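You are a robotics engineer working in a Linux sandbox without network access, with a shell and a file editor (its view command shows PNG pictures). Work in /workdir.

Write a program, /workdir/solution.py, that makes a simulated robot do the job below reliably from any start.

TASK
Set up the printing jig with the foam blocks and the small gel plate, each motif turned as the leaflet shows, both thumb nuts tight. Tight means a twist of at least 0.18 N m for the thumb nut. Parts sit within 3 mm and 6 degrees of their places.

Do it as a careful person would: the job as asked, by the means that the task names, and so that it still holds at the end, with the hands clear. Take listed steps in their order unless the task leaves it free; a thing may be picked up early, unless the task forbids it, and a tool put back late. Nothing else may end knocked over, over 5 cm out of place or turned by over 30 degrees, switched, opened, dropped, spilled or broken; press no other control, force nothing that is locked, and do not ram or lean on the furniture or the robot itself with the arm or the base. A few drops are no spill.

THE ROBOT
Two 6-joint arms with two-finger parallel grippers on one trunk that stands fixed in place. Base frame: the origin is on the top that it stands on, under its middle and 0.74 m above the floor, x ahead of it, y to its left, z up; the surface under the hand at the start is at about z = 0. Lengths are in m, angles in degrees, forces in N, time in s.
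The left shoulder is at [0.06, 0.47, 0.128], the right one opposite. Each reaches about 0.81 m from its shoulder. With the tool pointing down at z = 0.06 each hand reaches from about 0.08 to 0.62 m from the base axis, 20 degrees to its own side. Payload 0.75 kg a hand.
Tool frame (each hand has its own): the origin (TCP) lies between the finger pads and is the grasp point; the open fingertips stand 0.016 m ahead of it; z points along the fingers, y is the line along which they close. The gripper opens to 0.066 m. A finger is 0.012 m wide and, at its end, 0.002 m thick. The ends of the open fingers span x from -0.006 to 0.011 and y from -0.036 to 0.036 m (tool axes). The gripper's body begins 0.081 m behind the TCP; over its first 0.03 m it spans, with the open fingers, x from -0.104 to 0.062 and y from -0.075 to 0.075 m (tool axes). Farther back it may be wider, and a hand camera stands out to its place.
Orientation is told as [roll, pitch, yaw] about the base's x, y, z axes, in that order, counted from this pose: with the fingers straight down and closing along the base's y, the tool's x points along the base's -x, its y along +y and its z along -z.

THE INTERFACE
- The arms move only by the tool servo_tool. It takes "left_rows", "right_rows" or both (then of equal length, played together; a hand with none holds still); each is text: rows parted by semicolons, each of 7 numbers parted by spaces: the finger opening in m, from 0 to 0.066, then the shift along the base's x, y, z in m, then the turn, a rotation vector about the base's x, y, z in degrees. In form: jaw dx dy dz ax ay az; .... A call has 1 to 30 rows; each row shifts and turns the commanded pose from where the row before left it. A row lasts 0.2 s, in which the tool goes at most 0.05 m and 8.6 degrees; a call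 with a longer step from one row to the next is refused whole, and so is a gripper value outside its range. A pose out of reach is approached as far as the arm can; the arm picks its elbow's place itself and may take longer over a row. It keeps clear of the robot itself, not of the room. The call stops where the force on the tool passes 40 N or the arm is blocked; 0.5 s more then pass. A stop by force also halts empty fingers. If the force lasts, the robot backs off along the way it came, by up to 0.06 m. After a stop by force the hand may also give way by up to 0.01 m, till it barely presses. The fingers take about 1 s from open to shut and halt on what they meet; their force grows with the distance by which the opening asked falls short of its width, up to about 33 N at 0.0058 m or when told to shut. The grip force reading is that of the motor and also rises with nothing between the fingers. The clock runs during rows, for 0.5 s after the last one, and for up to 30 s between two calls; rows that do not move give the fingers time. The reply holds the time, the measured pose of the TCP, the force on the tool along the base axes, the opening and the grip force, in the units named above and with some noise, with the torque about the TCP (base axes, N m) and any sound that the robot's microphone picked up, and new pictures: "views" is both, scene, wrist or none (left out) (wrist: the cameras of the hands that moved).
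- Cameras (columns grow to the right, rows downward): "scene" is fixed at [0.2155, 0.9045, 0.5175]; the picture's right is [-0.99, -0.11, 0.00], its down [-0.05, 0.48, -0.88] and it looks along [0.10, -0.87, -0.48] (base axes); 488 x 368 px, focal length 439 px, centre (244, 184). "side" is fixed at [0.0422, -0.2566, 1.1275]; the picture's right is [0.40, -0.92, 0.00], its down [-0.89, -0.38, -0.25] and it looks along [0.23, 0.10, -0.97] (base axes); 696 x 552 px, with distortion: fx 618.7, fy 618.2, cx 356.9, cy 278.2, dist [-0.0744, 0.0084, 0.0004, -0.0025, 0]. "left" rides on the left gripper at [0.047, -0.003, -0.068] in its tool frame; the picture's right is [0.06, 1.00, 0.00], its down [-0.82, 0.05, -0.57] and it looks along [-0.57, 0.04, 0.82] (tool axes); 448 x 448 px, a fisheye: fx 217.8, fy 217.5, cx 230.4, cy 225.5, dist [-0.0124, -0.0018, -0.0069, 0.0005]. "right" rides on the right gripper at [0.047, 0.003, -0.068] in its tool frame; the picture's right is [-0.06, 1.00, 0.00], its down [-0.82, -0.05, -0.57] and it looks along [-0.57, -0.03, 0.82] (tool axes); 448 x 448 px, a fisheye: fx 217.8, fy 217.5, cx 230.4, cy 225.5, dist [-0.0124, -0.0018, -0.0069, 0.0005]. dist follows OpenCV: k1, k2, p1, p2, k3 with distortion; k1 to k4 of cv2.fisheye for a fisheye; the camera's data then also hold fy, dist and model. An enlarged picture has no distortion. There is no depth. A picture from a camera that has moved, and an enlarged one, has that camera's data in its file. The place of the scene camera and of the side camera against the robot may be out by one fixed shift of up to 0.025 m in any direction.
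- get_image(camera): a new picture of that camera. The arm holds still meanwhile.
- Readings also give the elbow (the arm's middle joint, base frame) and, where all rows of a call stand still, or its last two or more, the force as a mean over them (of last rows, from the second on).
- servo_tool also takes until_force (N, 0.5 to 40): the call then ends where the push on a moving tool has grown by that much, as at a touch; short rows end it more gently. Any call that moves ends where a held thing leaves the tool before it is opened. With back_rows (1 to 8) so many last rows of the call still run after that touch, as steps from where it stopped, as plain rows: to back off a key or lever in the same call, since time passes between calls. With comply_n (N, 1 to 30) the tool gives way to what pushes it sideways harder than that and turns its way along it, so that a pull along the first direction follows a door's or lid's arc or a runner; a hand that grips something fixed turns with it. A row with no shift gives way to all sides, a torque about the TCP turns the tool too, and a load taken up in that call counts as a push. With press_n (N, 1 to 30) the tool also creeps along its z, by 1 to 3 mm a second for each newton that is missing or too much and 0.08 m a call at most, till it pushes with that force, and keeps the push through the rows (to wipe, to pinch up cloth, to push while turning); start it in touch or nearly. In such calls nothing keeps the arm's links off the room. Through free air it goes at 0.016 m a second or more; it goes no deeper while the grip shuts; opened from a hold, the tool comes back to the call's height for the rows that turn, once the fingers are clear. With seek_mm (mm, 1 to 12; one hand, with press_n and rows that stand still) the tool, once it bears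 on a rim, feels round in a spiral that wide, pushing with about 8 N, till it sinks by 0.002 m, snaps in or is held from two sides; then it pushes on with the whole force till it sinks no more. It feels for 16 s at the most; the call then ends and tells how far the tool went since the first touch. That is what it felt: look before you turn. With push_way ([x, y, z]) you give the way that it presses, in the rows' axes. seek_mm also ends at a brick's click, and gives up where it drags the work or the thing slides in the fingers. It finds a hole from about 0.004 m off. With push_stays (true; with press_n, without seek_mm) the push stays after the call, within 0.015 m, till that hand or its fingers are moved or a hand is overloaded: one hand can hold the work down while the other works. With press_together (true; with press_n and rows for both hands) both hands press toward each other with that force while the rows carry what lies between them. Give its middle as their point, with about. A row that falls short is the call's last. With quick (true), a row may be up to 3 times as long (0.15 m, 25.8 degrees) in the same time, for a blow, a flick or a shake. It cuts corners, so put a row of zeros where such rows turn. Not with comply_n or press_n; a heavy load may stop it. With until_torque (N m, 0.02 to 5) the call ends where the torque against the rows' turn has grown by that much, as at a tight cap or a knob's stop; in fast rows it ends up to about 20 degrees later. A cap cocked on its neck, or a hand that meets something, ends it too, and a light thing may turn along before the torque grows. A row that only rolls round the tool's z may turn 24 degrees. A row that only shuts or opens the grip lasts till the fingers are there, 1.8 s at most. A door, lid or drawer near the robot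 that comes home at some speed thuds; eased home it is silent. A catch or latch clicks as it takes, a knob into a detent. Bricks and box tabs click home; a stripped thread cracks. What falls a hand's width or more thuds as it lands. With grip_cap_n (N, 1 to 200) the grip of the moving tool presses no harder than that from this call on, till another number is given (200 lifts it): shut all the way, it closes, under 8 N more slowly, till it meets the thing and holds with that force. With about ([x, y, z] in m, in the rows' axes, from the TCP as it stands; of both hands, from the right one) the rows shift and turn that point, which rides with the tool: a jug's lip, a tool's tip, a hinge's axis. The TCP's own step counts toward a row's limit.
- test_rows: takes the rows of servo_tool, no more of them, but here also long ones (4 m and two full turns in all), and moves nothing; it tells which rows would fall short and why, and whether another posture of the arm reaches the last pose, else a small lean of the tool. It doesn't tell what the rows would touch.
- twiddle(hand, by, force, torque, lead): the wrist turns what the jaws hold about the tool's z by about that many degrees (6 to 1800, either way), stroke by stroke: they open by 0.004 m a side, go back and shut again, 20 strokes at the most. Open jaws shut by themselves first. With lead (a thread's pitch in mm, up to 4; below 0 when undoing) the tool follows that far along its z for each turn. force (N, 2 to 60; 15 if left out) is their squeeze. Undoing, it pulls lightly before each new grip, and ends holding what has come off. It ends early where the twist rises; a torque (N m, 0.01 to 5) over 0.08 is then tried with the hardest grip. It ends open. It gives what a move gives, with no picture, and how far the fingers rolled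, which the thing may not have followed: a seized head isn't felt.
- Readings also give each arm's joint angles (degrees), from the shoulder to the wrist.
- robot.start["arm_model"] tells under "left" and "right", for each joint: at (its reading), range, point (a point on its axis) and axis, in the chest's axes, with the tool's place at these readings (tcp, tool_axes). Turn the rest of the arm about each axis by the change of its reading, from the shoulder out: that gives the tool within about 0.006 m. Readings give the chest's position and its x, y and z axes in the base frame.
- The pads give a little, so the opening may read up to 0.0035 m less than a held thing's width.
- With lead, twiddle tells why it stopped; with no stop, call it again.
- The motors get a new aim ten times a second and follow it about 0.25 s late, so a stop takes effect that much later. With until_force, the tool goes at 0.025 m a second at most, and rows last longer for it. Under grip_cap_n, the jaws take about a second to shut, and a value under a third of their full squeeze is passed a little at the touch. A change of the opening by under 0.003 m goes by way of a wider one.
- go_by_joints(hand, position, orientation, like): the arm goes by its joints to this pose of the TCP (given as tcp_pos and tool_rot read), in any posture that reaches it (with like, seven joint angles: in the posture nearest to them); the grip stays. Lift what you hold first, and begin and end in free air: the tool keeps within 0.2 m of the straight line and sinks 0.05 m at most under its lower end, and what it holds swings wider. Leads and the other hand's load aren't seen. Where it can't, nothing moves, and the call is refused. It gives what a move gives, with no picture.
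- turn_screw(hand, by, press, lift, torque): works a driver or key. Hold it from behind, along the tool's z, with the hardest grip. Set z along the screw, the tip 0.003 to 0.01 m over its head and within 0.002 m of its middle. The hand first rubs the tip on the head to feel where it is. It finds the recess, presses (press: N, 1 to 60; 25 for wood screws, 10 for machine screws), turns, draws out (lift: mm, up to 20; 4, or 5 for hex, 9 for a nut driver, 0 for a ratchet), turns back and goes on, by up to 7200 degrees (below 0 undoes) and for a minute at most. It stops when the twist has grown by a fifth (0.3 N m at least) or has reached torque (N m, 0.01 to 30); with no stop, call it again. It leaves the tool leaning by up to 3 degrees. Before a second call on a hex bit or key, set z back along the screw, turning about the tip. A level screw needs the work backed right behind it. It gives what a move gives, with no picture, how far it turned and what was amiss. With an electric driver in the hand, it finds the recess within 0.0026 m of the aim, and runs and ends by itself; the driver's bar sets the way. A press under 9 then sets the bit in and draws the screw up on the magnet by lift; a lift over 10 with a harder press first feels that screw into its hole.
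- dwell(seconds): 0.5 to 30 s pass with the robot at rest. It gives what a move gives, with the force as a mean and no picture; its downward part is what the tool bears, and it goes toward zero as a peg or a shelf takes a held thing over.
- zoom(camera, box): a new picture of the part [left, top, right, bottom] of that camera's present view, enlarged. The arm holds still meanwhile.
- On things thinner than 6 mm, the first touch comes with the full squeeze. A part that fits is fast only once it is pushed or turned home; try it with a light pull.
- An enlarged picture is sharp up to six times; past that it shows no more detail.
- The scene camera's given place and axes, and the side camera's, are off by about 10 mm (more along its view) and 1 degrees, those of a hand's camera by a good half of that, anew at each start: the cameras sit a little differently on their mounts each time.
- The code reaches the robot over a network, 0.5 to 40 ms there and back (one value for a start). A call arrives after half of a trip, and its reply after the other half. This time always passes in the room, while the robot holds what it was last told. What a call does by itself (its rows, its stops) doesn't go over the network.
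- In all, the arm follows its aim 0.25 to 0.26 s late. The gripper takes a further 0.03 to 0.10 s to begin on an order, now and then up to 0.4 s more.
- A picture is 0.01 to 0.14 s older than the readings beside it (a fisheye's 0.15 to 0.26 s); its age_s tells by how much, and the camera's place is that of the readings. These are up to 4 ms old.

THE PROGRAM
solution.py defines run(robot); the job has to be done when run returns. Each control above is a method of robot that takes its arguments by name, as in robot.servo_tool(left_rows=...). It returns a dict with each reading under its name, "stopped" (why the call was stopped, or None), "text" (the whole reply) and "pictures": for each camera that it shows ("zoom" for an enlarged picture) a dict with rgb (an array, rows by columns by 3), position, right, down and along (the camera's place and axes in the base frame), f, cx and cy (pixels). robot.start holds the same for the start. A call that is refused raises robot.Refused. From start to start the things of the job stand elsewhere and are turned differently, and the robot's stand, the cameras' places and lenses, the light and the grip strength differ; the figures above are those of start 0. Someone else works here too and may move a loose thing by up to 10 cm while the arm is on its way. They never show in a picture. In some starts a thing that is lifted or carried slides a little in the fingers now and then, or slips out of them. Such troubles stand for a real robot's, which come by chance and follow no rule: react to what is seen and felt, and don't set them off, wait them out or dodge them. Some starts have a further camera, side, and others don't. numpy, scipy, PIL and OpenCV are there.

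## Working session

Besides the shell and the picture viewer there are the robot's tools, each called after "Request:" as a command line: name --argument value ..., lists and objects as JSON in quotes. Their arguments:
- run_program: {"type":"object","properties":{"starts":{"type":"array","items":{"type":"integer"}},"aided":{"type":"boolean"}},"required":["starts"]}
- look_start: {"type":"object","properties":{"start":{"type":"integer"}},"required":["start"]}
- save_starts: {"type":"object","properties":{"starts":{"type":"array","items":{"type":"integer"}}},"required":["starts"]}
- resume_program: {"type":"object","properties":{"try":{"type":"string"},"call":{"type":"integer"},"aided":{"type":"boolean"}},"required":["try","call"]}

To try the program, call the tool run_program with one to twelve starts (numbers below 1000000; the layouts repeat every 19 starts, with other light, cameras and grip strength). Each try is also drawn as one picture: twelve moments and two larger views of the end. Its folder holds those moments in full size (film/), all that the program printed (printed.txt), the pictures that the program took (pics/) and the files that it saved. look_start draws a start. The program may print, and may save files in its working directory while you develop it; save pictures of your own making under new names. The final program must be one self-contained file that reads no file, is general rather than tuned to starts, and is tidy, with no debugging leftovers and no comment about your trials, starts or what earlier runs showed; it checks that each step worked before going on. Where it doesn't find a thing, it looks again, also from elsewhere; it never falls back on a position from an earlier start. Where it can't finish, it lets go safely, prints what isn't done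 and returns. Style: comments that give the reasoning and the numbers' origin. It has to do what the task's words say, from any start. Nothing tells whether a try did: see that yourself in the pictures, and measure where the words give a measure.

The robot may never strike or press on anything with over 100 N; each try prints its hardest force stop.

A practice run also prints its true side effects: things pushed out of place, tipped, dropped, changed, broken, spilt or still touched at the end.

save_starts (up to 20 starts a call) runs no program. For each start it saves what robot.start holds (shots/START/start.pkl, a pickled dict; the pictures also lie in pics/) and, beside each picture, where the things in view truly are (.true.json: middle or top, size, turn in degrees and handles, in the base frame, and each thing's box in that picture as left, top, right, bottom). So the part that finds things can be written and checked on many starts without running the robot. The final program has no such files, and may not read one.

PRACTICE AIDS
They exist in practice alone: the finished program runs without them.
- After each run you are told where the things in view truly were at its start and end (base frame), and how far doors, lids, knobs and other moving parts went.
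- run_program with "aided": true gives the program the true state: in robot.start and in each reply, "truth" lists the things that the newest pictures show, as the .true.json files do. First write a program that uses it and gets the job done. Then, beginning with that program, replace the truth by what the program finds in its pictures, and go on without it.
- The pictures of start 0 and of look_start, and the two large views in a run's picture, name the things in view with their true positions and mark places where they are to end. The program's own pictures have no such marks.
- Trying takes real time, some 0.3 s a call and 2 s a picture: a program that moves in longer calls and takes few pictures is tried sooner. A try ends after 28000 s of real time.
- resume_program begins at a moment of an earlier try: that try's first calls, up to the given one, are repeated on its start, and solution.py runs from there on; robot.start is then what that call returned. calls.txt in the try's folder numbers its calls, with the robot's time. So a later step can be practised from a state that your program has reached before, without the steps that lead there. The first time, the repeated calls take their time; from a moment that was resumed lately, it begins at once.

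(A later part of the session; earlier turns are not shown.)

```bash
cd /workdir && cat src/40_arm* src/65_plan*
```

```text
# ---------------------------------------------------------------- the arms
# Link lengths and joint ranges are those of robot.start['arm_model']. Angles are counted as the right arm reads them.

SHOULDER = {'left': np.array([0.06, 0.47, 0.128]), 'right': np.array([0.06, -0.47, 0.128])}
UPPER_ARM, FOREARM, HAND = np.array([0.0596, 0, 0.3]), 0.3, 0.2
# Just short of the stops and of a straight wrist. With the elbow at 27 degrees, only 6 mm of reach are left.
LOWEST = np.array([-173, -102, 27, -173, 3, -173]) * DEG
HIGHEST = np.array([173, 68, 176, 173, 124.5, 173]) * DEG
SPARE = np.array([3, 3, 5, 3, 2.5, 5]) * DEG  # what plans leave of these ranges, for corrections
DOWN = np.diag([-1.0, 1, -1])  # the tool's axes when it points down, at no yaw
OPEN = 0.066
# Where the cameras are meant to sit on the hands.
MOUNT = {'left': twist(np.r_[np.array([-28.09, -26.42, 83.55]) * DEG, np.array([47.04, -2.83, -68.5]) * MM]),
         'right': twist(np.r_[np.array([-26.88, -28.5, 90.13]) * DEG, np.array([47.07, 2.8, -68.45]) * MM])}


def chain(hand, q):
    """The elbow's place and the tool's pose at these joint angles."""
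    R = rz(q[0]) @ ry(q[1])
    elbow = SHOULDER[hand] + R @ UPPER_ARM
    R = R @ ry(q[2])
    wrist = elbow + FOREARM * R[:, 2]
    R = R @ rz(q[3]) @ ry(q[4]) @ rz(q[5])
    return elbow, pose(R, wrist + HAND * R[:, 2])


def tool_at(hand, q):
    return chain(hand, q)[1]


def joints_at(hand, T):
    """The joint angles, elbow up, for a tool pose; for one out of reach the elbow is straight."""
    wrist = T[:3, 3] - HAND * T[:3, 2] - SHOULDER[hand]
    upper = np.linalg.norm(UPPER_ARM)
    kink = np.arctan2(UPPER_ARM[0], UPPER_ARM[2])
    bend = np.arccos(np.clip((wrist @ wrist - upper ** 2 - FOREARM ** 2) / (2 * upper * FOREARM), -1, 1))
    swing = np.arctan2(wrist[1], wrist[0])
    lean = (np.arctan2(np.hypot(wrist[0], wrist[1]), wrist[2])
            - np.arctan2(FOREARM * np.sin(bend), upper + FOREARM * np.cos(bend)))
    M = (rz(swing) @ ry(lean + bend)).T @ T[:3, :3]
    return np.array([swing, lean - kink, bend + kink, np.arctan2(M[1, 2], M[0, 2]),
                     np.arccos(np.clip(M[2, 2], -1, 1)), np.arctan2(M[2, 1], -M[2, 0])])


def sag_and_play(hand, q):
    """By how much each joint hangs beyond its command, and by how much friction makes it trail.

    Both were fitted to the readings of free moves; they grow with the torque of the arm's weight."""
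    def energy(q):
        elbow, T = chain(hand, q)
        return 9.81 * (0.775 * elbow[2] + 0.375 * apply(T, (0, 0, -HAND))[2] + 0.9 * apply(T, (-0.01, 0, -0.12))[2])
    level = energy(q)
    weight = np.array([0] + [(level - energy(q + 1e-5 * e)) / 1e-5 for e in np.eye(6)[1:5]] + [0])
    sag = weight * (0, 0.14, 0, 0.7, 0.5, 0) + (0, 0, 0.53, 0, 0, 0)
    play = np.array([0.28, 0.16 + 0.08 * abs(weight[1]), 0.33, 0.1, 0.08, 0.26])
    return sag * DEG, play * DEG


def way_between(A, B, long_way=False):
    """The way from one tool pose to another, as a function of its share. The TCP goes straight, and the
    tool turns about the vertical, so that a thing that is level in the hand at both ends stays level."""
    x, y, z, w = Rotation.from_matrix(B[:3, :3] @ A[:3, :3].T).as_quat()
    turn = wrap(2 * np.arctan2(z, w))
    if long_way:
        turn -= np.copysign(2 * np.pi, turn)
    lean = np.r_[rotvec(rz(-turn) @ B[:3, :3] @ A[:3, :3].T), 0, 0, 0]

    def at(s):
        return pose(rz(s * turn) @ twist(s * lean)[:3, :3] @ A[:3, :3], A[:3, 3] + s * (B[:3, 3] - A[:3, 3]))
    return at, np.linalg.norm(B[:3, 3] - A[:3, 3]), np.hypot(turn, np.linalg.norm(lean))


def told_eye(picture):
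    """The camera's pose as the readings have it; this dates the arm's pose to the picture."""
    axes = np.array([picture['right'], picture['down'], picture['along']]).T
    return pose(Rotation.from_matrix(axes).as_matrix(), picture['position'])


class Arm:
    """One arm with its camera. Poses are true ones: the joints' and the camera's errors are taken out."""

    def __init__(self, robot, hand):
        self.robot, self.hand = robot, hand
        self.offsets, self.mount, self.white = np.zeros(6), MOUNT[hand], np.ones(3)
        self.note(robot.start)
        self.told_mount = inv(self.tool) @ told_eye(robot.start['pictures'][hand])
        # Rows are steps of a commanded pose that is never told; it is estimated, and corrected after each free move.
        self.command, self.unsure = self.standstill(), True
        self.jaw = float(np.clip(self.width, 0, OPEN))
        self.roll_torques = [0.09] * 3  # readings while turning nuts, begun with the wrist's usual friction

    def note(self, reply):
        R = Rotation.from_euler('xyz', reply[self.hand + '_tool_rot'], degrees=True).as_matrix() @ DOWN
        self.q = joints_at(self.hand, pose(R, reply[self.hand + '_tcp_pos']))
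        self.width = reply[self.hand + '_grip_width']
        self.roll_torque = -R[:, 2] @ reply[self.hand + '_moment']  # with which the hand twists what it holds
        return reply

    @property
    def tool(self):
        return tool_at(self.hand, self.q + self.offsets)

    def reaches(self, T):
        q = joints_at(self.hand, T) - self.offsets
        return bool((q > LOWEST + SPARE).all() and (q < HIGHEST - SPARE).all())

    def over(self, T, height):
        """The pose that far over T, or as near to that as the arm reaches."""
        return next((P for P in (raised(T, h) for h in np.linspace(height, 0, 9)) if self.reaches(P)), T)

    def way(self, A, B, pace=30 * MM):
        """Poses, one a row, that ease from A to B within the joints' ranges; None if there are none."""
        for long_way in (False, True):
            at, length, angle = way_between(A, B, long_way)
            # A row may turn 8.6 degrees; the eased middle is a quarter faster than the mean.
            rows = int(np.ceil(1.25 * max(length / pace, angle / (7.8 * DEG))))
            speed = np.minimum(np.minimum(np.arange(1, rows + 1), np.arange(rows, 0, -1)), max(1, rows // 5))
            poses = [at(s) for s in np.cumsum(speed) / max(speed.sum(), 1)] or [B]
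            q = np.array([joints_at(self.hand, T) - self.offsets for T in [A] + poses])
            low, high = np.minimum(LOWEST, q[0] - DEG), np.maximum(HIGHEST, q[0] + DEG)
            if (q > low).all() and (q < high).all() and np.abs(np.diff(q, axis=0)).max() < 30 * DEG:
                return poses
        return None

    def vantages(self, point, distance, roll, lean, tilt):
        """Poses in reach whose camera has the point in the clear part of its picture, that far beyond the TCP.

        The tool is rolled, leans sideways, and tilts outward by as near to tilt as it can (all in degrees)."""
        outward = np.arctan2(*(point - SHOULDER[self.hand])[1::-1])
        for angle in sorted(range(-40, 70, 5), key=lambda a: abs(a - tilt)):
            R = rz(outward) @ ry(-angle * DEG) @ rx(lean * DEG) @ DOWN @ rz(roll * DEG)
            T = pose(R, point - R @ (0.015, 0, distance))
            if self.reaches(T) and joints_at(self.hand, T)[2] > 40 * DEG:
                yield T

    def play(self, commands, jaws, **options):
        """Send commanded poses and finger openings as rows."""
        rows = []
        for T, jaw in zip(commands, jaws):
            step = np.r_[T[:3, 3] - self.command[:3, 3], rotvec(T[:3, :3] @ self.command[:3, :3].T) / DEG]
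            parts = int(max(np.linalg.norm(step[:3]) / 0.049, np.linalg.norm(step[3:]) / 8.5)) + 1
            rows += [' '.join(f'{v:.5f}' for v in np.r_[jaw, step / parts])] * parts
            self.command, self.jaw = T, jaw
        for first in range(0, len(rows), 30):
            reply = self.note(self.robot.servo_tool(**{self.hand + '_rows': '; '.join(rows[first:first + 30])}, **options))
            log('rows', self.hand, len(rows), self.command, self.tool, self.width, reply['stopped'])  #DBG
            [say('HEARD', line) for line in reply['text'].splitlines() if 'sound' in line or 'hear' in line]  #DBG
            trouble = reply['stopped'] or 'out of reach' in reply['text'] and f'the {self.hand} arm fell short'
            if trouble:
                say('STOPPED', trouble)  #DBG
                self.command, self.unsure = self.standstill(), True  # the robot has moved the command by itself
                raise Setback(trouble)

    def standstill(self):
        """The command in the middle of each joint's play: under it the arm neither creeps nor pushes."""
        self.side = np.zeros(6)
        return tool_at(self.hand, self.q - sag_and_play(self.hand, self.q)[0])

    def follow(self, poses, jaw=None, free=True, rest=1):
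        """Lead the tool through the poses. Each joint's command leads by its play, the way it is to move.

        free says that the hand touches nothing at the end, so what it misses by is an error of the command."""
        commands, q = [], self.q
        for T in poses:
            before, q = q, joints_at(self.hand, T) - self.offsets
            self.side = np.clip(self.side + (q - before) / (0.1 * DEG), -1, 1)
            sag, play = sag_and_play(self.hand, q)
            commands.append(tool_at(self.hand, q - sag + play * self.side))
        commands += commands[-1:] * rest
        self.play(commands, [self.jaw if jaw is None else jaw] * len(commands))
        if free:
            # Most of a miss is the arm's tremor of about 0.8 mm, which passes; so only a part is taken as error.
            gain = 0.9 if self.unsure else 0.4
            self.command = tool_at(self.hand, joints_at(self.hand, self.command) + gain * (self.q - q))
            self.unsure = False

    def go(self, *stops, pace=30 * MM, **options):
        """Go straight from stop to stop."""
        poses = []
        for A, B in zip((self.tool,) + stops, stops):
            way = self.way(A, B, pace)
            if way is None:
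                raise Setback(f'the {self.hand} arm has no way to {np.round(B[:3, 3], 3)}')
            poses += way
        self.follow(poses, **options)

    def settle(self, T, within, point):
        """Close in till a point that rides with the tool is that close to its place at T. Returns the last aim.

        The joints with the least play do most of it; those with much would stick and then jump."""
        place = apply(T, point)
        for _ in range(3):
            q, here = self.q + self.offsets, apply(self.tool, point)
            if np.linalg.norm(place - here) < within:
                break
            say('  settle', (here - place) / MM)  #DBG
            levers = np.array([apply(tool_at(self.hand, q + 1e-5 * e), point) - here for e in np.eye(6)]) / 1e-5
            reluctance = np.diag(0.05 + 0.25 * sag_and_play(self.hand, q)[1] / DEG) ** 2
            T = tool_at(self.hand, q + np.linalg.solve(levers @ levers.T + reluctance, levers @ (place - here)))
            self.follow([T])
        return T

    def grip(self, jaw, **options):
        self.play([self.standstill()] * 3, [self.jaw, jaw, jaw], **options)

    def view(self, picture):
        view = View(picture, self.tool @ self.mount, self.white)
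        for part in both_fingers(FINGER, self.width) + both_fingers(CARRIAGE, self.width):
            view.cover(apply(self.tool, part), 2)
        return view

    def look(self):
        picture = self.picture = self.robot.get_image(camera=self.hand)['pictures'][self.hand]
        q0 = self.q  #DBG
        self.q = joints_at(self.hand, told_eye(picture) @ inv(self.told_mount))
        log('drift', untwist(inv(tool_at(self.hand, q0)) @ tool_at(self.hand, self.q)))  #DBG
        log('picture', self.hand, picture, self.q, self.width, self.offsets, self.mount, self.white)  #DBG
        return self.view(picture)

    def find_mount(self, picture):
        """Find where the camera sits on the hand, from where the fingers show in its picture."""
        view = View(picture, np.eye(4), self.white)
        found = fit_around(view, Fingers(self.width), inv(MOUNT[self.hand]), spread(1, 1, 6, 6), 8, tries=16)
        self.mount = inv(found.T)
        return found.share


# ---------------------------------------------------------------- choosing grasps

class Handling:
    """How a part is gripped: across its width at a point of its top (mm), with the fingers' ends one of depths below
    it, the hand turned by one of turns (at 0 the fingers close along the part's y) and pitched by one of pitches."""

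    def __init__(self, width, depths, turns, point=(0, 0, 0), force=18, pitches=range(-30, 31, 10), pitch_cost=0.12):
        self.width, self.depths, self.turns, self.point = width * MM, depths, turns, np.array(point) * MM
        self.force, self.pitches, self.pitch_cost = force, pitches, pitch_cost


# A seated block stands 10 mm out of its pocket. Beside a neighbour it is held by its top 5 mm and let drop that far.
HANDLING = {name: Handling(40, (13, 8.5, 5), (0, 90, 180, 270)) for name in BLOCKS}
HANDLING['bar'] = Handling(16, (13, 5.5), (90, 270))
HANDLING['gel'] = Handling(56, (16, 10.5), (90, 270), (0, 0, 8.5))
HANDLING['frame'] = Handling(14, (14,), (0, 180), (0, 70, 18), 33, range(-40, 41, 10))
# A pitched hand swings the wrist round as it turns a nut, and so allows only short strokes.
HANDLING['nut'] = HANDLING['other nut'] = Handling(25, (8,), range(0, 360, 30), (0, 0, 0), 33, range(-20, 21, 5), 3)
TUMBLED = Handling(25, (4,), (), (0, 0, -5))  # a nut that doesn't stand is held by the middle of its knob

HOVER = 32 * MM  # how far over a grasp the hand stops to look
REGRIP = 25  # the cost of putting a part down on the way; one unit is about a millimetre of lost room


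class Grasp:
    """The tool's pose G in a part's frame. The hand may pitch about the line along which the fingers close."""

    def __init__(self, scene, arm, part, handling, turn, pitch, depth):
        self.scene, self.arm, self.part, self.turn, self.pitch = scene, arm, part, turn, pitch
        self.width, self.force = handling.width, handling.force
        R = rz(turn * DEG) @ DOWN @ ry(pitch * DEG)
        self.G = pose(R, handling.point - R @ (TIP - depth * MM * UP))
        self.cost = handling.pitch_cost * abs(pitch) + 0.5 * (handling.depths[0] - depth)
        self.label = (arm.hand, turn, pitch, depth)  #DBG

    def carried(self):
        """The part's pose while it is held."""
        return self.arm.tool @ inv(self.G)

    def room(self, T, opening):
        return self.scene.arm_room(self.arm, T @ self.G, opening, self.part)

    def strain(self, T):
        """The cost of working at this pose of the part, which grows as the arm stretches; inf if out of reach."""
        tool = T @ self.G
        if not (self.arm.reaches(tool) and self.arm.reaches(raised(tool, HOVER + 5 * MM))):
            return np.inf
        q = joints_at(self.arm.hand, raised(tool, HOVER)) / DEG
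        return 0.012 * max(0, 58 - q[2]) ** 2 + 0.3 * max(0, abs(q[5]) - 155) + 0.3 * max(0, q[4] - 116)

    def taking(self, T):
        """The cost of gripping the part at T, and the opening to come with."""
        cost = self.cost + self.strain(T)
        for failed in self.part.failed:  # the more it is like a grasp that has failed, the more it costs
            cost += 5 * (self.arm is failed.arm) * (1 + (self.turn == failed.turn) * (1 + 2 * (self.pitch == failed.pitch)))
        for gap in (7, 4.5, 2.5) if cost < np.inf else ():
            opening = min(self.width + 2 * gap * MM, OPEN)
            rooms = [self.room(raised(T, h), opening) / MM for h in (0, 10 * MM, HOVER)]
            if min(rooms) > 1.5:  # what is still close while the hand hovers is tall, and hard to get round
                return cost + (7 - gap) + max(0, 4 - min(rooms)) + 2 * max(0, 12 - rooms[-1]), opening
        return np.inf, None

    def drop(self, T, most=7.5 * MM):
        """How far over T the part must be let go for the hand to have room; inf if that is more than most."""
        return next((h for h in np.arange(0, most + 1e-6, 0.75 * MM)
                     if self.room(raised(T, h), self.width + 4 * MM) > 0.2 * MM), np.inf)

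    def leaving(self, T, way=()):
        """The cost of leaving the part at T, to which it comes by these poses."""
        cost = max(self.strain(step) for step in (T, *way))
        return cost + self.drop(T) / MM if cost < np.inf else cost

    def stroke(self, T):
        """The turns, 4 degrees apart, of the longest clockwise stroke that this grasp allows on a nut at T."""
        turns = np.arange(0, -720, -6)
        free = [self.arm.reaches(raised(P @ self.G, 20 * MM)) and self.room(P, self.width + 12 * MM) > 2 * MM
                for P in (T @ pose(rz(a * DEG)) for a in turns[:60])]
        best = run = []
        for turn, ok in zip(turns, free * 2):  # the wrist's stops always leave a gap
            run = run + [turn] if ok else []
            best = max(best, run, key=len)
        return [pose(rz(a * DEG)) for a in range(best[0], best[-1] - 1, -4)] if best else []


def all_grasps(scene, arms, part, turns=None):
    handling = HANDLING[part.name]
    return [Grasp(scene, arm, part, handling, turn, pitch, depth) for arm in arms for turn in turns or handling.turns
            for pitch in handling.pitches for depth in handling.depths]


def free_spots(scene, part, near):
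    """Level poses with room all round, where both arms reach; those closest to near come first."""
    points = part.shape.points()
    lowest = points[points[:, 2] < part.shape.low[2] + MM]
    places = ground_grid((0.14, 0.5, -0.3, 0.3), 0, 0.02)[..., :2].reshape(-1, 2)
    for x, y in sorted(places, key=lambda xy: np.linalg.norm(xy - near)):
        for yaw in np.arange(0, part.period or 1, 45 * DEG):
            ground = scene.ground(apply(flat(x, y, 0, yaw), lowest * 1.2 + np.sign(lowest) * 8 * MM))
            T = flat(x, y, ground[0] - part.shape.low[2], yaw)
            # Not across the board's edge; and a nut may roll a little.
            if ground.min() == ground.max() and scene.room_beside(apply(T, lowest), part) > (18 if part.period else 24) * MM:
                yield T


def spins(part, T):
    """The poses in which the part looks as it does at T."""
    return [T @ pose(rz(turn)) for turn in np.arange(0, 2 * np.pi - 0.01, part.period or 30 * DEG)]


def plan_righting(scene, arms, part):
    """For a nut that has tumbled: the grasp, and the pose to leave it in, as upright as the hand can pitch it.

    The hand's body lets it pitch by about 40 degrees each way, so a nut on its top takes two rounds."""
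    level = np.arctan2(part.T[2, 1], part.T[2, 0]) / DEG  # the turn at which the fingers close level
    grasps = [(abs(pitch), turn, Grasp(scene, arm, part, TUMBLED, turn, pitch, 4))
              for arm in arms for turn in level + np.arange(0, 360, 30) for pitch in range(-180, 180, 5)
              if abs(part.T[2, :3] @ rz(turn * DEG)[:, 1]) < 0.15]
    grasps = [(pitch + 0.5 * g.taking(part.T)[0], turn, g) for pitch, turn, g in grasps if (part.T @ g.G)[2, 2] < -0.7]
    cost, turn, grasp = min(grasps, key=lambda e: e[0])
    spots = list(islice(free_spots(scene, part, (0.3, -0.25)), 12)) if cost < np.inf else []
    for tilt in sorted(range(-180, 180, 5), key=abs):
        lying = shift(z=part.shape.low[2]) @ resting(part.shape, ry(tilt * DEG) @ rz(-turn * DEG))
        poses = [T @ lying for spot in spots for T in spins(part, spot)] if (lying @ grasp.G)[2, 2] < -0.7 else []
        for T in sorted(poses, key=grasp.strain):
            if grasp.strain(T) < 10 and grasp.drop(T, 0) == 0:
                say('plan righting', grasp.label, tilt_of(part.T) / DEG, tilt, T[:3, 3] / MM)  #DBG
                return grasp, T, False
    raise Setback(f'no grasp stands the {part.name} up')


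def endings(scene, arms, grasps, goal, way):
    """Each way to leave a part at its goal, to which it comes by these steps: its cost, grasp and pose."""
    part = grasps[0].part
    if part.name not in NUTS:
        return [(g.leaving(T, [goal @ step @ inv(goal) @ T for step in way]), g, T) for g in grasps for T in spins(part, goal)]
    # A nut is round, so grasps that differ by a turn allow the same stroke. The first must start the thread.
    strokes = {(g.arm, g.pitch): 4 * len(g.stroke(raised(goal, 6 * MM))) for g in all_grasps(scene, arms, part, turns=(0,))}
    return [((360 - strokes[g.arm, g.pitch]) / 8 if strokes[g.arm, g.pitch] > 70 else np.inf, g, goal) for g in grasps]


def plan(scene, arms, part, goal, way):
    """The grasp, the pose to bring the part to, and whether that is the goal or a spot to grip it anew at."""
    if part.name in NUTS and tilt_of(part.T) > 22 * DEG:
        return plan_righting(scene, arms, part)
    taking = {g: g.taking(part.T)[0] for g in all_grasps(scene, arms, part)}
    ends = sorted(endings(scene, arms, list(taking), goal, way), key=lambda e: -e[0])
    options = [(taking[g] + cost, g, T, True) for cost, g, T in ends]
    firsts = sorted((g for g in taking if taking[g] < np.inf), key=taking.get)[:12]
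    seconds = {g: cost for cost, g, _ in ends if cost < np.inf}
    if firsts and seconds and min(o[0] for o in options) > REGRIP + taking[firsts[0]] + ends[-1][0]:
        options += islice(relays(scene, {g: taking[g] for g in firsts}, seconds, goal), 30)
    cost, grasp, T, final = min(options, key=lambda o: o[0])
    if cost == np.inf:
        raise Setback(f'no grasp brings the {part.name} to its place')
    say('plan', part.name, grasp.label, cost, final or T[:3, 3] / MM)  #DBG
    return grasp, T, final


def relays(scene, firsts, seconds, goal):
    """Ways to put a part down with one grasp and take it up with another; the grasps come with their costs."""
    part = next(iter(firsts)).part
    for spot in free_spots(scene, part, goal[:2, 3]):
        first, T = min(((g, T) for g in firsts for T in spins(part, spot)), key=lambda e: firsts[e[0]] + e[0].strain(e[1]))
        second = min(seconds, key=lambda g: seconds[g] + g.cost + g.strain(T))
        cost = REGRIP + firsts[first] + first.leaving(T) + second.taking(T)[0] + seconds[second]
        if cost < np.inf:
            yield cost, first, T, False
```

```bash
cd /workdir && cat src/50_parts* src/55_calib* src/60_scene*
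```

```text
# ---------------------------------------------------------------- finding the parts

WORK_AREA = (0.03, 0.64, -0.66, 0.62)  # where on the table the things may lie


def halo(outline, inner, outer):
    """Marks for match: nothing of the colour in a ring round the outline. The gap is for the sides that show."""
    outline = np.array(outline, float)
    half = np.abs(outline).max(0)
    return [(outline * (1 + outer / half), -1), (outline * (1 + inner / half), 0), (outline, 1)]


def resting(shape, R):
    """The pose of a shape that lies turned by R on the plane z = 0, its middle over the origin."""
    P = shape.points(4 * MM) @ R.T
    return pose(R, -np.r_[(P.min(0) + P.max(0))[:2] / 2, P[:, 2].min()])


class Part:
    """A loose thing. T is its last known pose, or None; failed are the grasps that did not get it home.

    It looks the same after a turn by period; postures are the ways to lie that a rough look can't tell
    apart; a fit must be borne out by the share good of its edges."""

    def __init__(self, name, shape, colour, marks, cell, period, postures=(np.eye(3),), good=0.6, outline=None):
        self.name, self.shape, self.colour, self.marks, self.cell = name, shape, colour, marks, cell * MM
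        self.period, self.good, self.outline = period * DEG, good, outline
        self.postures = [shift(z=shape.low[2]) @ resting(shape, R) for R in postures]
        self.size = np.linalg.norm(marks[2][0], axis=1).max() * MM
        self.hull, self.T, self.failed = shape.points(15 * MM), None, []
        self.least = 0.4 * len(shape.edges(np.array([0.05, 0.05, 0.2]))[0])

    def turned_like(self, T, model):
        """Of the poses in which the part looks as it does at T, the one that is turned most like model."""
        R = T[:3, :3].T @ model[:3, :3]
        turn = np.arctan2(R[1, 0] - R[0, 1], R[0, 0] + R[1, 1])
        return T @ pose(rz(round(turn / self.period) * self.period if self.period else turn))

    def candidates(self, view, area, ground, count):
        """Flat poses on that ground where the picture has a patch of this part's colour and form."""
        steps = max(1, round(self.period * self.size / (2 * self.cell)))
        found = match(view, likeness(view, self.colour), self.marks, area, ground - self.shape.low[2], self.cell,
                      np.arange(steps) * self.period / steps, count)
        return [T for score, T in found if score > 0.25]

    def refine(self, view, T, doubt, others, tries=3):
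        width = np.clip(doubt[3] * view.focal[0] / np.linalg.norm(T[:3, 3] - view.eye[:3, 3]), 1.5, 9)
        return fit_around(view, self.shape, T, doubt, width, others, tries)

    def search(self, view, area, others, grounds=(BOARD_Z,), doubt=spread(5, 4, 4, 4), count=2):
        """All fits that are to be believed in an area, the best first."""
        fits = []
        for T in [T for ground in grounds for T in self.candidates(view, area, ground, count)]:
            if any(shape is self.shape and np.linalg.norm((T - place)[:2, 3]) < 22 * MM for shape, place in others):
                continue  # that is its twin
            if self.outline:
                T = fit_around(view, self.outline, T, doubt, 8, others, 4).T
            fits.append(max((self.refine(view, T @ posture, spread(2, 1, 2, 3) if self.outline else doubt, others,
                                         3 if len(self.postures) < 5 or posture[2, 2] > 0.9 else 1)
                             for posture in self.postures), key=lambda f: f.merit))
            log('search', self.name, fits[-1].T, fits[-1].seen, fits[-1].share)  #DBG
        return sorted((f for f in fits if f.share > self.good and f.seen > self.least and not self.inside(f.T, others)),
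                      key=lambda f: -f.merit)

    def inside(self, T, others):
        """Whether a nut at T would lie within another thing: the end of the bar looks much like one."""
        return self.name in NUTS and any(shape.distance(apply(inv(place) @ T, [(0, 0, -5 * MM)]))[0] < 2 * MM
                                         for shape, place in others)


def make_parts():
    plate = halo(rectangle(-110, 110, -91, 91), 6, 25)
    windows = [(rectangle(*(np.array(w) + (5, -5, 5, -5))), -1) for w in WINDOWS]
    quarters = [rz(turn * DEG) for turn in (0, 90, 180, 270)]
    # A nut stands on its collar or its top, or lies on its rim, or leans on rim and collar.
    tumbles = [np.eye(3), rx(np.pi)] + [rz(turn * DEG) @ rx(tilt * DEG) for tilt in (90, 45) for turn in range(0, 360, 30)]
    parts = [Part('jig', JIG, 'wood', plate, 6, 180, quarters[::2], 0.62, JIG_OUTLINE),
             Part('frame', FRAME, 'frame', plate + windows, 5, 360, good=0.55, outline=FRAME_OUTLINE),
             Part('bar', BAR, 'dark', halo(rectangle(-8, 8, -59, 59), 12, 24), 2.5, 180),
             Part('gel', GEL, 'gel', halo(rectangle(-28, 28, -60, 60), 9, 22), 3, 180, good=0.5)]
    parts += [Part(name, BLOCKS[name], name, halo(rectangle(-20, 20, -20, 20), 2, 9) + [(m, -1) for m in MOTIFS[name]],
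                   1.5, 360, quarters) for name in BLOCKS]
    parts += [Part(name, NUT, 'dark', halo(circle(0, 0, 11), 9, 17), 2, 0, tumbles, 0.65) for name in NUTS]
    return {part.name: part for part in parts}


def board_colour(view):
    """Seen from above, most of the work area is the white board or the grey table."""
    uv = view.pixels(ground_grid((0.2, 0.47, -0.42, 0.42), BOARD_Z, 0.01))
    colours = view.sample(view.rgb, uv, cv2.INTER_LINEAR)[view.shows(uv)].astype(float) + 1
    return np.median(colours / colours.mean(1, keepdims=True), 0)


def find_board(views):
    """The middle of the board (0.54 by 0.92 m), from the step in brightness at its near and side edges."""
    cell, area, half = 2 * MM, (0.1, 0.46, -0.6, 0.6), 4
    ground = ground_grid(area, BOARD_Z, cell)
    steps, weights = np.zeros((2, 2) + ground.shape[:2])
    for view in views:
        uv = view.pixels(ground)
        light = np.log(view.sample(view.light, uv, cv2.INTER_LINEAR) + 0.05)
        plain = view.shows(uv) & (light > -1.2)
        plain &= np.linalg.norm(view.sample(view.chroma, uv, cv2.INTER_LINEAR), axis=2) < 0.06
        for k, axis in enumerate((1, 0)):
            # Every place counts once, as its closest pictures show it; no part may lie in the step.
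            weight = np.all([np.roll(plain, n, axis) for n in (-half, half)], 0) / np.linalg.norm(ground - view.eye[:3, 3], axis=2) ** 4
            steps[k] += weight * np.clip(np.roll(light, -half, axis) - np.roll(light, half, axis), -0.2, 0.2)
            weights[k] += weight
    steps /= weights + 1
    span, rim = round(0.92 / cell), 3 * half
    near, sides = (np.convolve(s, np.ones(2 * half + 1), 'same')[rim:-rim] for s in (steps[0].sum(0), steps[1].sum(1)))
    return np.array([area[0] + (rim + near[:75].argmax()) * cell + 0.27,
                     area[2] + (rim + (sides[:-span] - sides[span:]).argmax()) * cell + 0.46])


def fixtures(board):
    """What stands fixed, as shapes with poses: the robot's pole and feet; and, placed from the board's middle,
    the walls on the right and behind, the two rails for the frame, and the leaflet on its stand."""
    robot = Shape([], [(-50, 50, -50, 50, 0, 70), (-25, 25, -25, 25, 0, 1100)]
                  + [(60 - r, 60 + r, y - r, y + r, 0, top) for y in (-470, 470) for r, top in ((98, 25), (55, 100))])
    walls = Shape([], [(-900, 400, -800, -600, 0, 900), (277, 400, -800, 900, 0, 900)])
    rails = Shape([], [(-172, 0, y - 6, y + 6, 0, 14) for y in (-144, -358)])
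    leaflet = Shape([], [(0, 20, -210, 210, 0, 330)])
    return [(robot, np.eye(4)), (walls, shift(*board)), (rails, shift(*board)),
            (leaflet, shift(*board) @ pose(ry(36 * DEG), (0.052, 0, BOARD_Z)))]


# ---------------------------------------------------------------- calibration
# The joints' readings are off by a degree or so each, which puts the fingers some degrees and millimetres
# from where they are read. Pictures of the jig from several sides tell those errors.

# Roll, lean and tilt of the tool (degrees) and its distance from the jig: they move every joint of the wrist.
CALIBRATION_VIEWS = ((0, 0, 0, 0.20), (75, 15, 0, 0.16), (150, -5, 10, 0.17), (20, -20, 25, 0.14),
                     (-70, -15, 0, 0.16), (-150, 10, 10, 0.17), (-20, 20, 0, 0.15))


def solve_errors(arms, mounts, sightings, jig):
    """Set the arms' errors from sightings (arm, joint angles, the jig's pose in the camera's frame).

    Returns the jig's pose and each sighting's misfit in mm."""
    def unpack(x):
        errors = {arm: (y[:6] * DEG, twist(np.r_[y[6:9] * DEG, y[9:] * MM]) @ mounts[arm])
                  for arm, y in zip(arms, x[4:].reshape(-1, 12))}
        return flat(jig[0, 3] + x[0] * MM, jig[1, 3] + x[1] * MM, JIG_Z + x[2] * MM, yaw_of(jig) + x[3] * DEG), errors

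    def misfits(x):
        place, errors = unpack(x)
        rows = [untwist(inv(place) @ tool_at(arm.hand, q + errors[arm][0]) @ errors[arm][1] @ seen)
                for arm, q, seen in sightings]
        return np.array(rows) * np.repeat([3 / DEG, 1 / MM], 3)  # a degree counts as 3 mm

    likely = np.r_[50, 50, 0.3, 20, np.tile([0.7, 0.7, 0.7, 2, 2, 2] + [0.3] * 3 + [1.0] * 3, len(arms))]
    x = least_squares(lambda x: np.r_[misfits(x).ravel(), 0.5 * x / likely], np.zeros(len(likely)),
                      loss='soft_l1', f_scale=1.0).x
    place, errors = unpack(x)
    for arm in arms:
        arm.offsets, arm.mount = errors[arm]
    log('calibration', x, misfits(x))  #DBG
    return place, np.linalg.norm(misfits(x), axis=1)


# ---------------------------------------------------------------- the scene

TIP = np.array([3.5, 0, 16]) * MM  # the middle of the fingers' ends, in the tool frame


def finger_points():
    """Points over the lower part of a finger. It is 2 mm thick at its end and flares outward by 24 degrees."""
    return np.array([(x, y, 16 - up) for up in (0, 4, 8, 14, 22, 32, 45)
                     for x in np.linspace(-2 - 0.37 * up, 9.5 + 0.2 * up, 4) for y in (0.1 * up, 2.2 + 0.44 * up)]) * MM


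FINGER_POINTS = finger_points()
# The fingers' carriages, the camera, the gripper's body and the wrist, each with 6 mm to spare.
HAND_POINTS = np.vstack([grid(np.array(box) * MM + (-6 * MM, 6 * MM), 30 * MM) for box in (
    ((-26, 25), (-60, 60), (-75, -41)), ((30, 72), (-22, 22), (-90, -60)),
    ((-104, 62), (-75, 75), (-111, -81)), ((-40, 40), (-40, 40), (-240, -130)))])


def around(T, reach):
    return T[0, 3] - reach, T[0, 3] + reach, T[1, 3] - reach, T[1, 3] + reach


class Scene:
    """What is known of where things are."""

    def __init__(self):
        self.parts = make_parts()
        self.jig = self.parts['jig']
        self.fitted = []  # the parts that sit in the jig
        self.set_board((0.42, 0.0))

    def set_board(self, middle):
        self.board, self.fixed = np.array(middle), fixtures(middle)

    def others(self, *but):
        return self.fixed + [(p.shape, p.T) for p in self.parts.values() if p.T is not None and p not in but]

    def ground(self, P):
        return BOARD_Z * (np.abs(P[..., :2] - self.board) < (0.27, 0.46)).all(-1)

    def grounds(self, part, near):
        """The heights at which a part may lie about there: on the board, or on the jig and what sits in it."""
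        if part is self.jig or np.linalg.norm(near - self.jig.T[:2, 3]) > 0.2:
            return (BOARD_Z,)
        return BOARD_Z, JIG_Z - 6 * MM, JIG_Z + 10 * MM

    def room_beside(self, P, *but):
        """How far, up to 25 mm, the points stay from everything on the table."""
        least = 25 * MM
        for shape, T in self.others(*but):
            local = apply(inv(T), P)
            near = ((local > shape.low - 25 * MM) & (local < shape.high + 25 * MM)).all(1)
            if near.any():
                least = min(least, shape.distance(local[near]).min())
        return least

    def room(self, P, *but):
        return min((P[:, 2] - self.ground(P)).min(), self.room_beside(P, *but))

    def arm_room(self, arm, T, opening, *but):
        """The room that an arm has at a tool pose. Besides the hand, the upper arm's end may come
        close to the right wall, and the forearm's back to the robot's pole."""
        q = joints_at(arm.hand, T)
        upper_end = SHOULDER[arm.hand] + rz(q[0]) @ ry(q[1]) @ (0, 0, UPPER_ARM[2])
        forearm = np.linspace(chain(arm.hand, q)[0], apply(T, (0, 0, -HAND)), 7)
        hand = apply(T, np.vstack(both_fingers(FINGER_POINTS, opening) + [HAND_POINTS]))
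        return self.room(np.vstack([hand, upper_end - (0, 0.055, 0), forearm - (0.035, 0, 0)]), *but)

    def put(self, part, T):
        """Note a part's pose; what sits in the jig goes along with it."""
        if part is self.jig and part.T is not None:
            for other in self.fitted:
                other.T = other.T if other.T is None else T @ inv(part.T) @ other.T
        part.T = T

    def lock(self):
        """From now on the fitted parts count as parts of the jig, and so help to find it."""
        jig = self.jig
        for part in self.fitted:
            if part.T is not None:
                jig.shape, part.T = jig.shape.joined(part.shape, np.array(SEATS[part.name]) * MM), None
            if part.name == 'frame':  # it covers the jig, which is from then on recognised by it
                jig.colour, jig.marks, jig.period, jig.outline = part.colour, part.marks, part.period, part.outline
                jig.postures = [shift(z=-PLATE)]

    def locate(self, view, part, doubt=spread(4, 3, 3, 3)):
        """Find a part where it was, or as far off as somebody may have moved it. Tells whether it is found."""
        others = self.others(part)
        found = part.refine(view, part.T, doubt, others)
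        fits = [found] if found.share > part.good and found.seen > min(part.least, 45) else []
        if not fits or found.share < part.good + 0.08 or part.name in NUTS:
            say('  doubt', part.name, found.seen, found.share)  #DBG
            fits += part.search(view, around(part.T, 0.13), others, self.grounds(part, part.T[:2, 3]))
        found = max(fits, key=lambda f: f.merit, default=None)
        log('locate', part.name, part.T, found and (found.T, found.seen, found.share))  #DBG
        if found:
            self.put(part, found.T)
        return found is not None

    def review(self, view, part):
        """See what lies close to a part now; it may have been moved there from up to 0.1 m away."""
        for other in self.parts.values():
            near = part.size + other.size + 0.02
            if other not in [part, self.jig] + self.fitted and (
                    other.T is None or np.linalg.norm((other.T - part.T)[:2, 3]) < near + 0.11):
                for found in other.search(view, around(part.T, near), self.others(other), count=1):
                    if found.share > other.good + 0.1:
                        say('review found', other.name, found.T[:3, 3] / MM, found.share, other.T is not None and other.T[:3, 3] / MM)  #DBG
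                        other.T = found.T
```

```bash
cd /workdir && cat src/70_moves*
```

```text
# ---------------------------------------------------------------- looking, carrying, gripping

PARK = {'left': pose(DOWN, (0.28, 0.47, 0.2)), 'right': pose(DOWN, (0.28, -0.47, 0.2))}
# Points that each arm surveys; the first four of each cover the work area, and the later ones serve a second search.
SURVEY = {'left': ((0.42, 0.06), (0.44, 0.35), (0.22, 0.36), (0.18, 0.08), (0.33, 0.2), (0.35, 0.52), (0.35, -0.08)),
          'right': ((0.43, -0.17), (0.44, -0.45), (0.24, -0.46), (0.18, -0.2), (0.35, -0.32), (0.12, -0.05))}


class Worker:
    """The two arms at the table. One works at a time, while the other waits out of the way."""

    def __init__(self, robot):
        self.robot, self.scene = robot, Scene()
        self.arms = [Arm(robot, hand) for hand in ('left', 'right')]
        self.busy = list(self.arms)
        self.chosen = None  # the latest Grasp that was planned
        self.held = self.source = None  # the Grasp in which the working hand holds a part, and where that lay

    def use(self, arm):
        for other in self.busy:
            if other is not arm:
                self.travel(other, PARK[other.hand], OPEN)
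        self.busy = [arm] if arm else []

    def room_at(self, arm, T, jaw=None):
        """The room that the arm and its load have at a tool pose."""
        if not self.held:
            return self.scene.arm_room(arm, T, OPEN if jaw is None else max(jaw, arm.width))
        part = self.held.part
        load = apply(T @ inv(self.held.G), part.hull)
        # A part may have been moved unseen, so loads keep over the height of the parts anyway.
        return min(self.scene.arm_room(arm, T, arm.width, part), self.scene.room(load, part), load[:, 2].min() - JIG_Z)

    def routes(self, arm, start, goal):
        """Stops for ways up, across and down, the lowest first: what slips out should not fall far."""
        heights = min(start[2, 3], goal[2, 3]) + np.array([0, 15, 30, 45, 60, 80, 110, 150]) * MM
        # Far out, close in or beside the pole there may be no room to turn the hand; it then turns on a detour.
        places = [SHOULDER[arm.hand] + rz(a * DEG) @ (reach, 0, 0) for reach in (0.33, 0.42, 0.51) for a in range(-72, 73, 18)]
        places.sort(key=lambda p: sum(np.linalg.norm((p - T[:3, 3])[:2]) for T in (start, goal)))
        for place in [None] + places[:12]:
            for height in heights if place is None else heights[1::2]:
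                A, B = (raised(T, max(0, height - T[2, 3])) for T in (start, goal))
                turning = [] if place is None else [pose(T[:3, :3], (*place[:2], max(A[2, 3], B[2, 3]))) for T in (A, B)]
                yield [A, *turning, B]

    def travel(self, arm, goal, jaw=None):
        start, best = arm.tool, (-np.inf, None)
        # No way has more room than tall things leave at its ends.
        ample = min(11 * MM, *(self.room_at(arm, raised(T, 0.07), jaw) for T in (start, goal))) - MM
        least = min(4 * MM, self.room_at(arm, start, jaw), max(0, self.room_at(arm, goal, jaw))) - MM
        for stops in self.routes(arm, start, goal):
            ways = [arm.way(A, B) for A, B in zip([start] + stops, stops + [goal])]
            if None not in ways:
                room = min(self.room_at(arm, T, jaw) for T in stops[:1] + sum(ways[1:-1], []))
                best = max(best, (room, stops), key=lambda b: b[0])
                if room > max(ample, least):
                    break
        if best[0] < least:
            raise Setback(f'the {arm.hand} arm has no clear way to {np.round(goal[:3, 3], 3)}')
        arm.go(*best[1], goal, jaw=jaw, pace=(30 if self.held else 42) * MM)

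    def look_at(self, arm, point, distance, roll=0, lean=0, tilt=0):
        for T in arm.vantages(np.array(point), distance, roll, lean, tilt):
            if self.room_at(arm, T) > 15 * MM:
                self.use(arm)
                self.travel(arm, T, OPEN)
                return arm.look()
        raise Setback(f'the {arm.hand} camera cannot get over {np.round(point, 2)}')

    def calibrate(self):
        """Measure each camera's place, its white and its arm's joint errors; this also finds the jig.

        Returns the pictures of the jig and those of the table."""
        jig, sightings, shots = self.scene.jig, [], ([], [])
        for arm in self.arms:
            picture = self.robot.start['pictures'][arm.hand]
            arm.white = board_colour(arm.view(picture))
            for x, y in SURVEY[arm.hand][:4]:
                if arm.find_mount(picture) > 0.7:
                    break
                with suppress(Setback):  # something dark was behind the fingers
                    self.look_at(arm, (x, y, 0), 0.2)
                    picture = arm.picture
        mounts = {arm: arm.mount for arm in self.arms}
        for arm in self.arms:
            good = 0
            for roll, lean, tilt, distance in CALIBRATION_VIEWS * 2:
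                aim = (0.3, -0.04, JIG_Z) if jig.T is None else jig.T[:3, 3]
                try:
                    view = self.look_at(arm, aim, distance, roll, lean, tilt)
                except Setback:
                    continue
                shots[roll == 0].append((arm, arm.q, view))
                found = jig.search(view, WORK_AREA, [], doubt=spread(4, 4, 12, 8))
                if found:
                    sightings.append((arm, arm.q, inv(view.eye) @ found[0].T))
                    jig.T, misfits = solve_errors(self.arms, mounts, sightings, found[0].T)
                    good = sum(s[0] is arm and misfit < 3 for s, misfit in zip(sightings, misfits))
                if good == len(CALIBRATION_VIEWS):
                    break
            if good < 4:
                raise Setback('the jig is not to be found')
            say('calibrated', arm.hand, len(misfits), misfits.max(), arm.offsets / DEG, jig.T[:3, 3] / MM, yaw_of(jig.T) / DEG)  #DBG
            for x, y in SURVEY[arm.hand][:4]:
                with suppress(Setback):  # what is missed here is searched for later
                    view = self.look_at(arm, (x, y, 0.02), 0.21)
                    shots[1].append((arm, arm.q, view))
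        for arm, q, view in shots[0] + shots[1]:
            view.eye = tool_at(arm.hand, q + arm.offsets) @ arm.mount
        return [[view for _, _, view in group] for group in shots]

    def spot(self, views, part, grounds=(BOARD_Z,)):
        """Take the clearest sighting of a part in these pictures. Tells whether there is one."""
        others = self.scene.others(part)
        found = [(f.share - np.linalg.norm(f.T[:3, 3] - view.eye[:3, 3]), f) for view in views
                 for f in part.search(view, WORK_AREA, others, grounds, count=2 if part.period else 5)]
        if found:
            self.scene.put(part, max(found, key=lambda f: f[0])[1].T)
        say('spot', part.name, len(found), found and (part.T[:3, 3] / MM, round(yaw_of(part.T) / DEG), round(tilt_of(part.T) / DEG), round(max(found, key=lambda f: f[0])[1].share, 2)))  #DBG
        return bool(found)

    def survey(self):
        of_jig, of_table = self.calibrate()
        self.scene.set_board(find_board(of_jig + of_table))
        say('board', self.scene.board / MM)  #DBG
        # Coloured parts come first, so that their dark motifs and shadows aren't taken for the dark parts.
        for name in ('frame', *BLOCKS, 'gel', 'bar', *NUTS):
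            self.spot(of_table, self.scene.parts[name])

    def seek(self, part, near):
        """Search for a part: from three sides about where it was last, then over the whole table, twice.

        Returns the picture that shows it."""
        nearest = min(self.arms, key=lambda arm: np.linalg.norm(SHOULDER[arm.hand][:2] - near) - 0.15 * (arm in self.busy))
        places = sorted(((arm, xy) for arm in self.arms for xy in SURVEY[arm.hand]),
                        key=lambda p: (p[0] is not nearest, np.linalg.norm(p[1] - near)))
        looks = [(nearest, near, roll) for roll in (0, 90, -90)] + [(*p, roll) for roll in (0, 110) for p in places]
        for arm, xy, roll in looks:
            try:
                view = self.look_at(arm, (*xy, 0.02), max(0.14, 1.4 * part.size), roll)
            except Setback:
                continue
            if self.spot([view], part, self.scene.grounds(part, np.array(xy))):
                return view
        raise Setback(f'the {part.name} is not to be found')

    def pick(self, part, goal, way):
        """Grip a part so that it can be brought to its goal, or nearer. Returns the rest of the plan."""
        scene = self.scene
        for _ in range(6):
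            if part.T is None:
                self.seek(part, goal[:2, 3])
            try:
                grasp, target, final = plan(scene, self.arms, part, goal, way)
            except Setback:  # it, or something beside it, may not lie as was thought
                scene.review(self.seek(part, part.T[:2, 3]), part)
                grasp, target, final = plan(scene, self.arms, part, goal, way)
            arm, before, self.chosen = grasp.arm, part.T, grasp
            self.use(arm)
            self.travel(arm, raised(part.T @ grasp.G, HOVER), OPEN)
            view = arm.look()
            if not scene.locate(view, part):
                self.seek(part, before[:2, 3])
                continue
            part.T = part.turned_like(part.T, before)
            if part.name in NUTS and tilt_of(part.T) < 12 * DEG:  # it stands level; the picture tells that less well
                part.T = flat(*part.T[:3, 3], yaw_of(part.T))
            scene.review(view, part)
            opening, moved = grasp.taking(part.T)[1], untwist(inv(before) @ part.T)
            say('seen', part.name, moved[:3] / DEG, moved[3:] / MM, 'tilt', tilt_of(part.T) / DEG, 'z', part.T[2, 3] / MM, opening)  #DBG
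            if opening and np.linalg.norm(moved[3:]) < 15 * MM and np.linalg.norm(moved[:3]) < 20 * DEG:
                self.close_on(grasp, opening)
                # The fingers square and centre the part; only along their faces it stays as it lay.
                grasp.G = grasp.G @ twist(untwist(inv(part.T @ grasp.G) @ arm.tool) * (0, 1, 0, 1, 0, 1))
                self.held, self.source = grasp, part.T
                return target, final
        raise Setback(f'the {part.name} does not stay where it is seen')

    def close_on(self, grasp, opening):
        """Come down from over a part and shut the fingers on it."""
        arm, T = grasp.arm, grasp.part.T @ grasp.G
        arm.go(arm.over(T, 18 * MM), jaw=opening, pace=10 * MM, rest=2)
        arm.go(T, pace=6 * MM, free=False)
        if arm.tool[2, 3] - T[2, 3] < 6 * MM:  # else a finger has landed on something
            arm.settle(T, 1.7 * MM, TIP)
        if abs(arm.tool[2, 3] - T[2, 3]) < 3.5 * MM:
            arm.grip(0, grip_cap_n=grasp.force)
        say('grip', untwist(inv(T) @ arm.tool)[3:] / MM, 'width', arm.width / MM)  #DBG
        if not -4.5 * MM < arm.width - grasp.width < 2 * MM:
            self.let_go(arm, opening)
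            raise Setback(f'the fingers did not close on the {grasp.part.name}')

    def let_go(self, arm, opening):
        """Open the fingers where the hand stands, and draw it up."""
        if self.held:
            self.held.part.T, self.held = self.held.carried(), None
        arm.grip(min(opening, OPEN))
        self.lift(arm, HOVER)

    def lift(self, arm, height, jaw=None):
        """Go straight up, as far toward that height as the arm reaches."""
        ends = (raised(arm.tool, h) for h in np.linspace(height, 0, 9))
        arm.go(next((T for T in ends if arm.way(arm.tool, T)), arm.tool), jaw=jaw, pace=12 * MM)

    def check_hold(self, view):
        """See how the part sits in the fingers. It can tilt only about the line along which they close."""
        grasp, part = self.held, self.held.part
        if grasp.arm.width < grasp.width - 6 * MM:
            raise Setback(f'the {part.name} slipped out of the fingers')
        doubt = spread(1, 2, 2.5, 2.5)
        doubt[:2] += (1 if part.name in NUTS else 5) * DEG * np.abs(grasp.G[:2, 1])
        found = part.refine(view, grasp.carried(), doubt, (), 8)
        slid = untwist(inv(grasp.carried()) @ found.T)  #DBG
        say('hold', part.name, found.seen, found.share, slid[:3] / DEG, slid[3:] / MM, 'tip in part', apply(inv(found.T) @ grasp.arm.tool, TIP) / MM, 'w', grasp.arm.width / MM)  #DBG
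        log('hold', part.name, grasp.carried(), (found.T, found.seen, found.share))  #DBG
        part.T, grasp.G = found.T, inv(found.T) @ grasp.arm.tool

    def set_down(self, spot):
        grasp, arm = self.held, self.held.arm
        self.travel(arm, raised(spot, 20 * MM) @ grasp.G)
        self.check_hold(arm.look())
        arm.go(raised(spot, min(grasp.drop(spot), 8 * MM) - 1.5 * MM) @ grasp.G, pace=6 * MM, free=False)
        self.let_go(arm, grasp.width + 12 * MM)
        grasp.part.T = spot

    def free_hand(self):
        """After a setback: put down what the hand still holds, or find what it has lost."""
        grasp = self.held
        if grasp is None:
            return
        arm, part = grasp.arm, grasp.part
        arm.grip(0)
        if arm.width < grasp.width - 6 * MM:
            near, part.T, self.held = arm.tool[:2, 3], None, None
            self.seek(part, near)
            return
        spots = (T for spot in free_spots(self.scene, part, arm.tool[:2, 3]) for T in spins(part, spot))
        for spot in islice((T for T in spots if grasp.leaving(T) < 10), 0, 60, 20):
            with suppress(Setback):
                return self.set_down(spot)
            if not self.held or arm.width < grasp.width - 6 * MM:
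                return self.free_hand()
        self.set_down(self.source)

    def finish(self):
        """Leave the hands empty and out of the way."""
        with suppress(Setback):
            self.free_hand()
        if self.held:  # there is no better place for it: lower it onto whatever is below
            arm, part = self.held.arm, self.held.part
            with suppress(Setback):
                while self.scene.room(apply(self.held.carried(), part.hull), part) > 3 * MM:
                    before = arm.tool[2, 3]
                    arm.go(raised(arm.tool, -5 * MM), free=False)
                    if before - arm.tool[2, 3] < MM:
                        break
            self.let_go(arm, OPEN)
        self.use(None)
```

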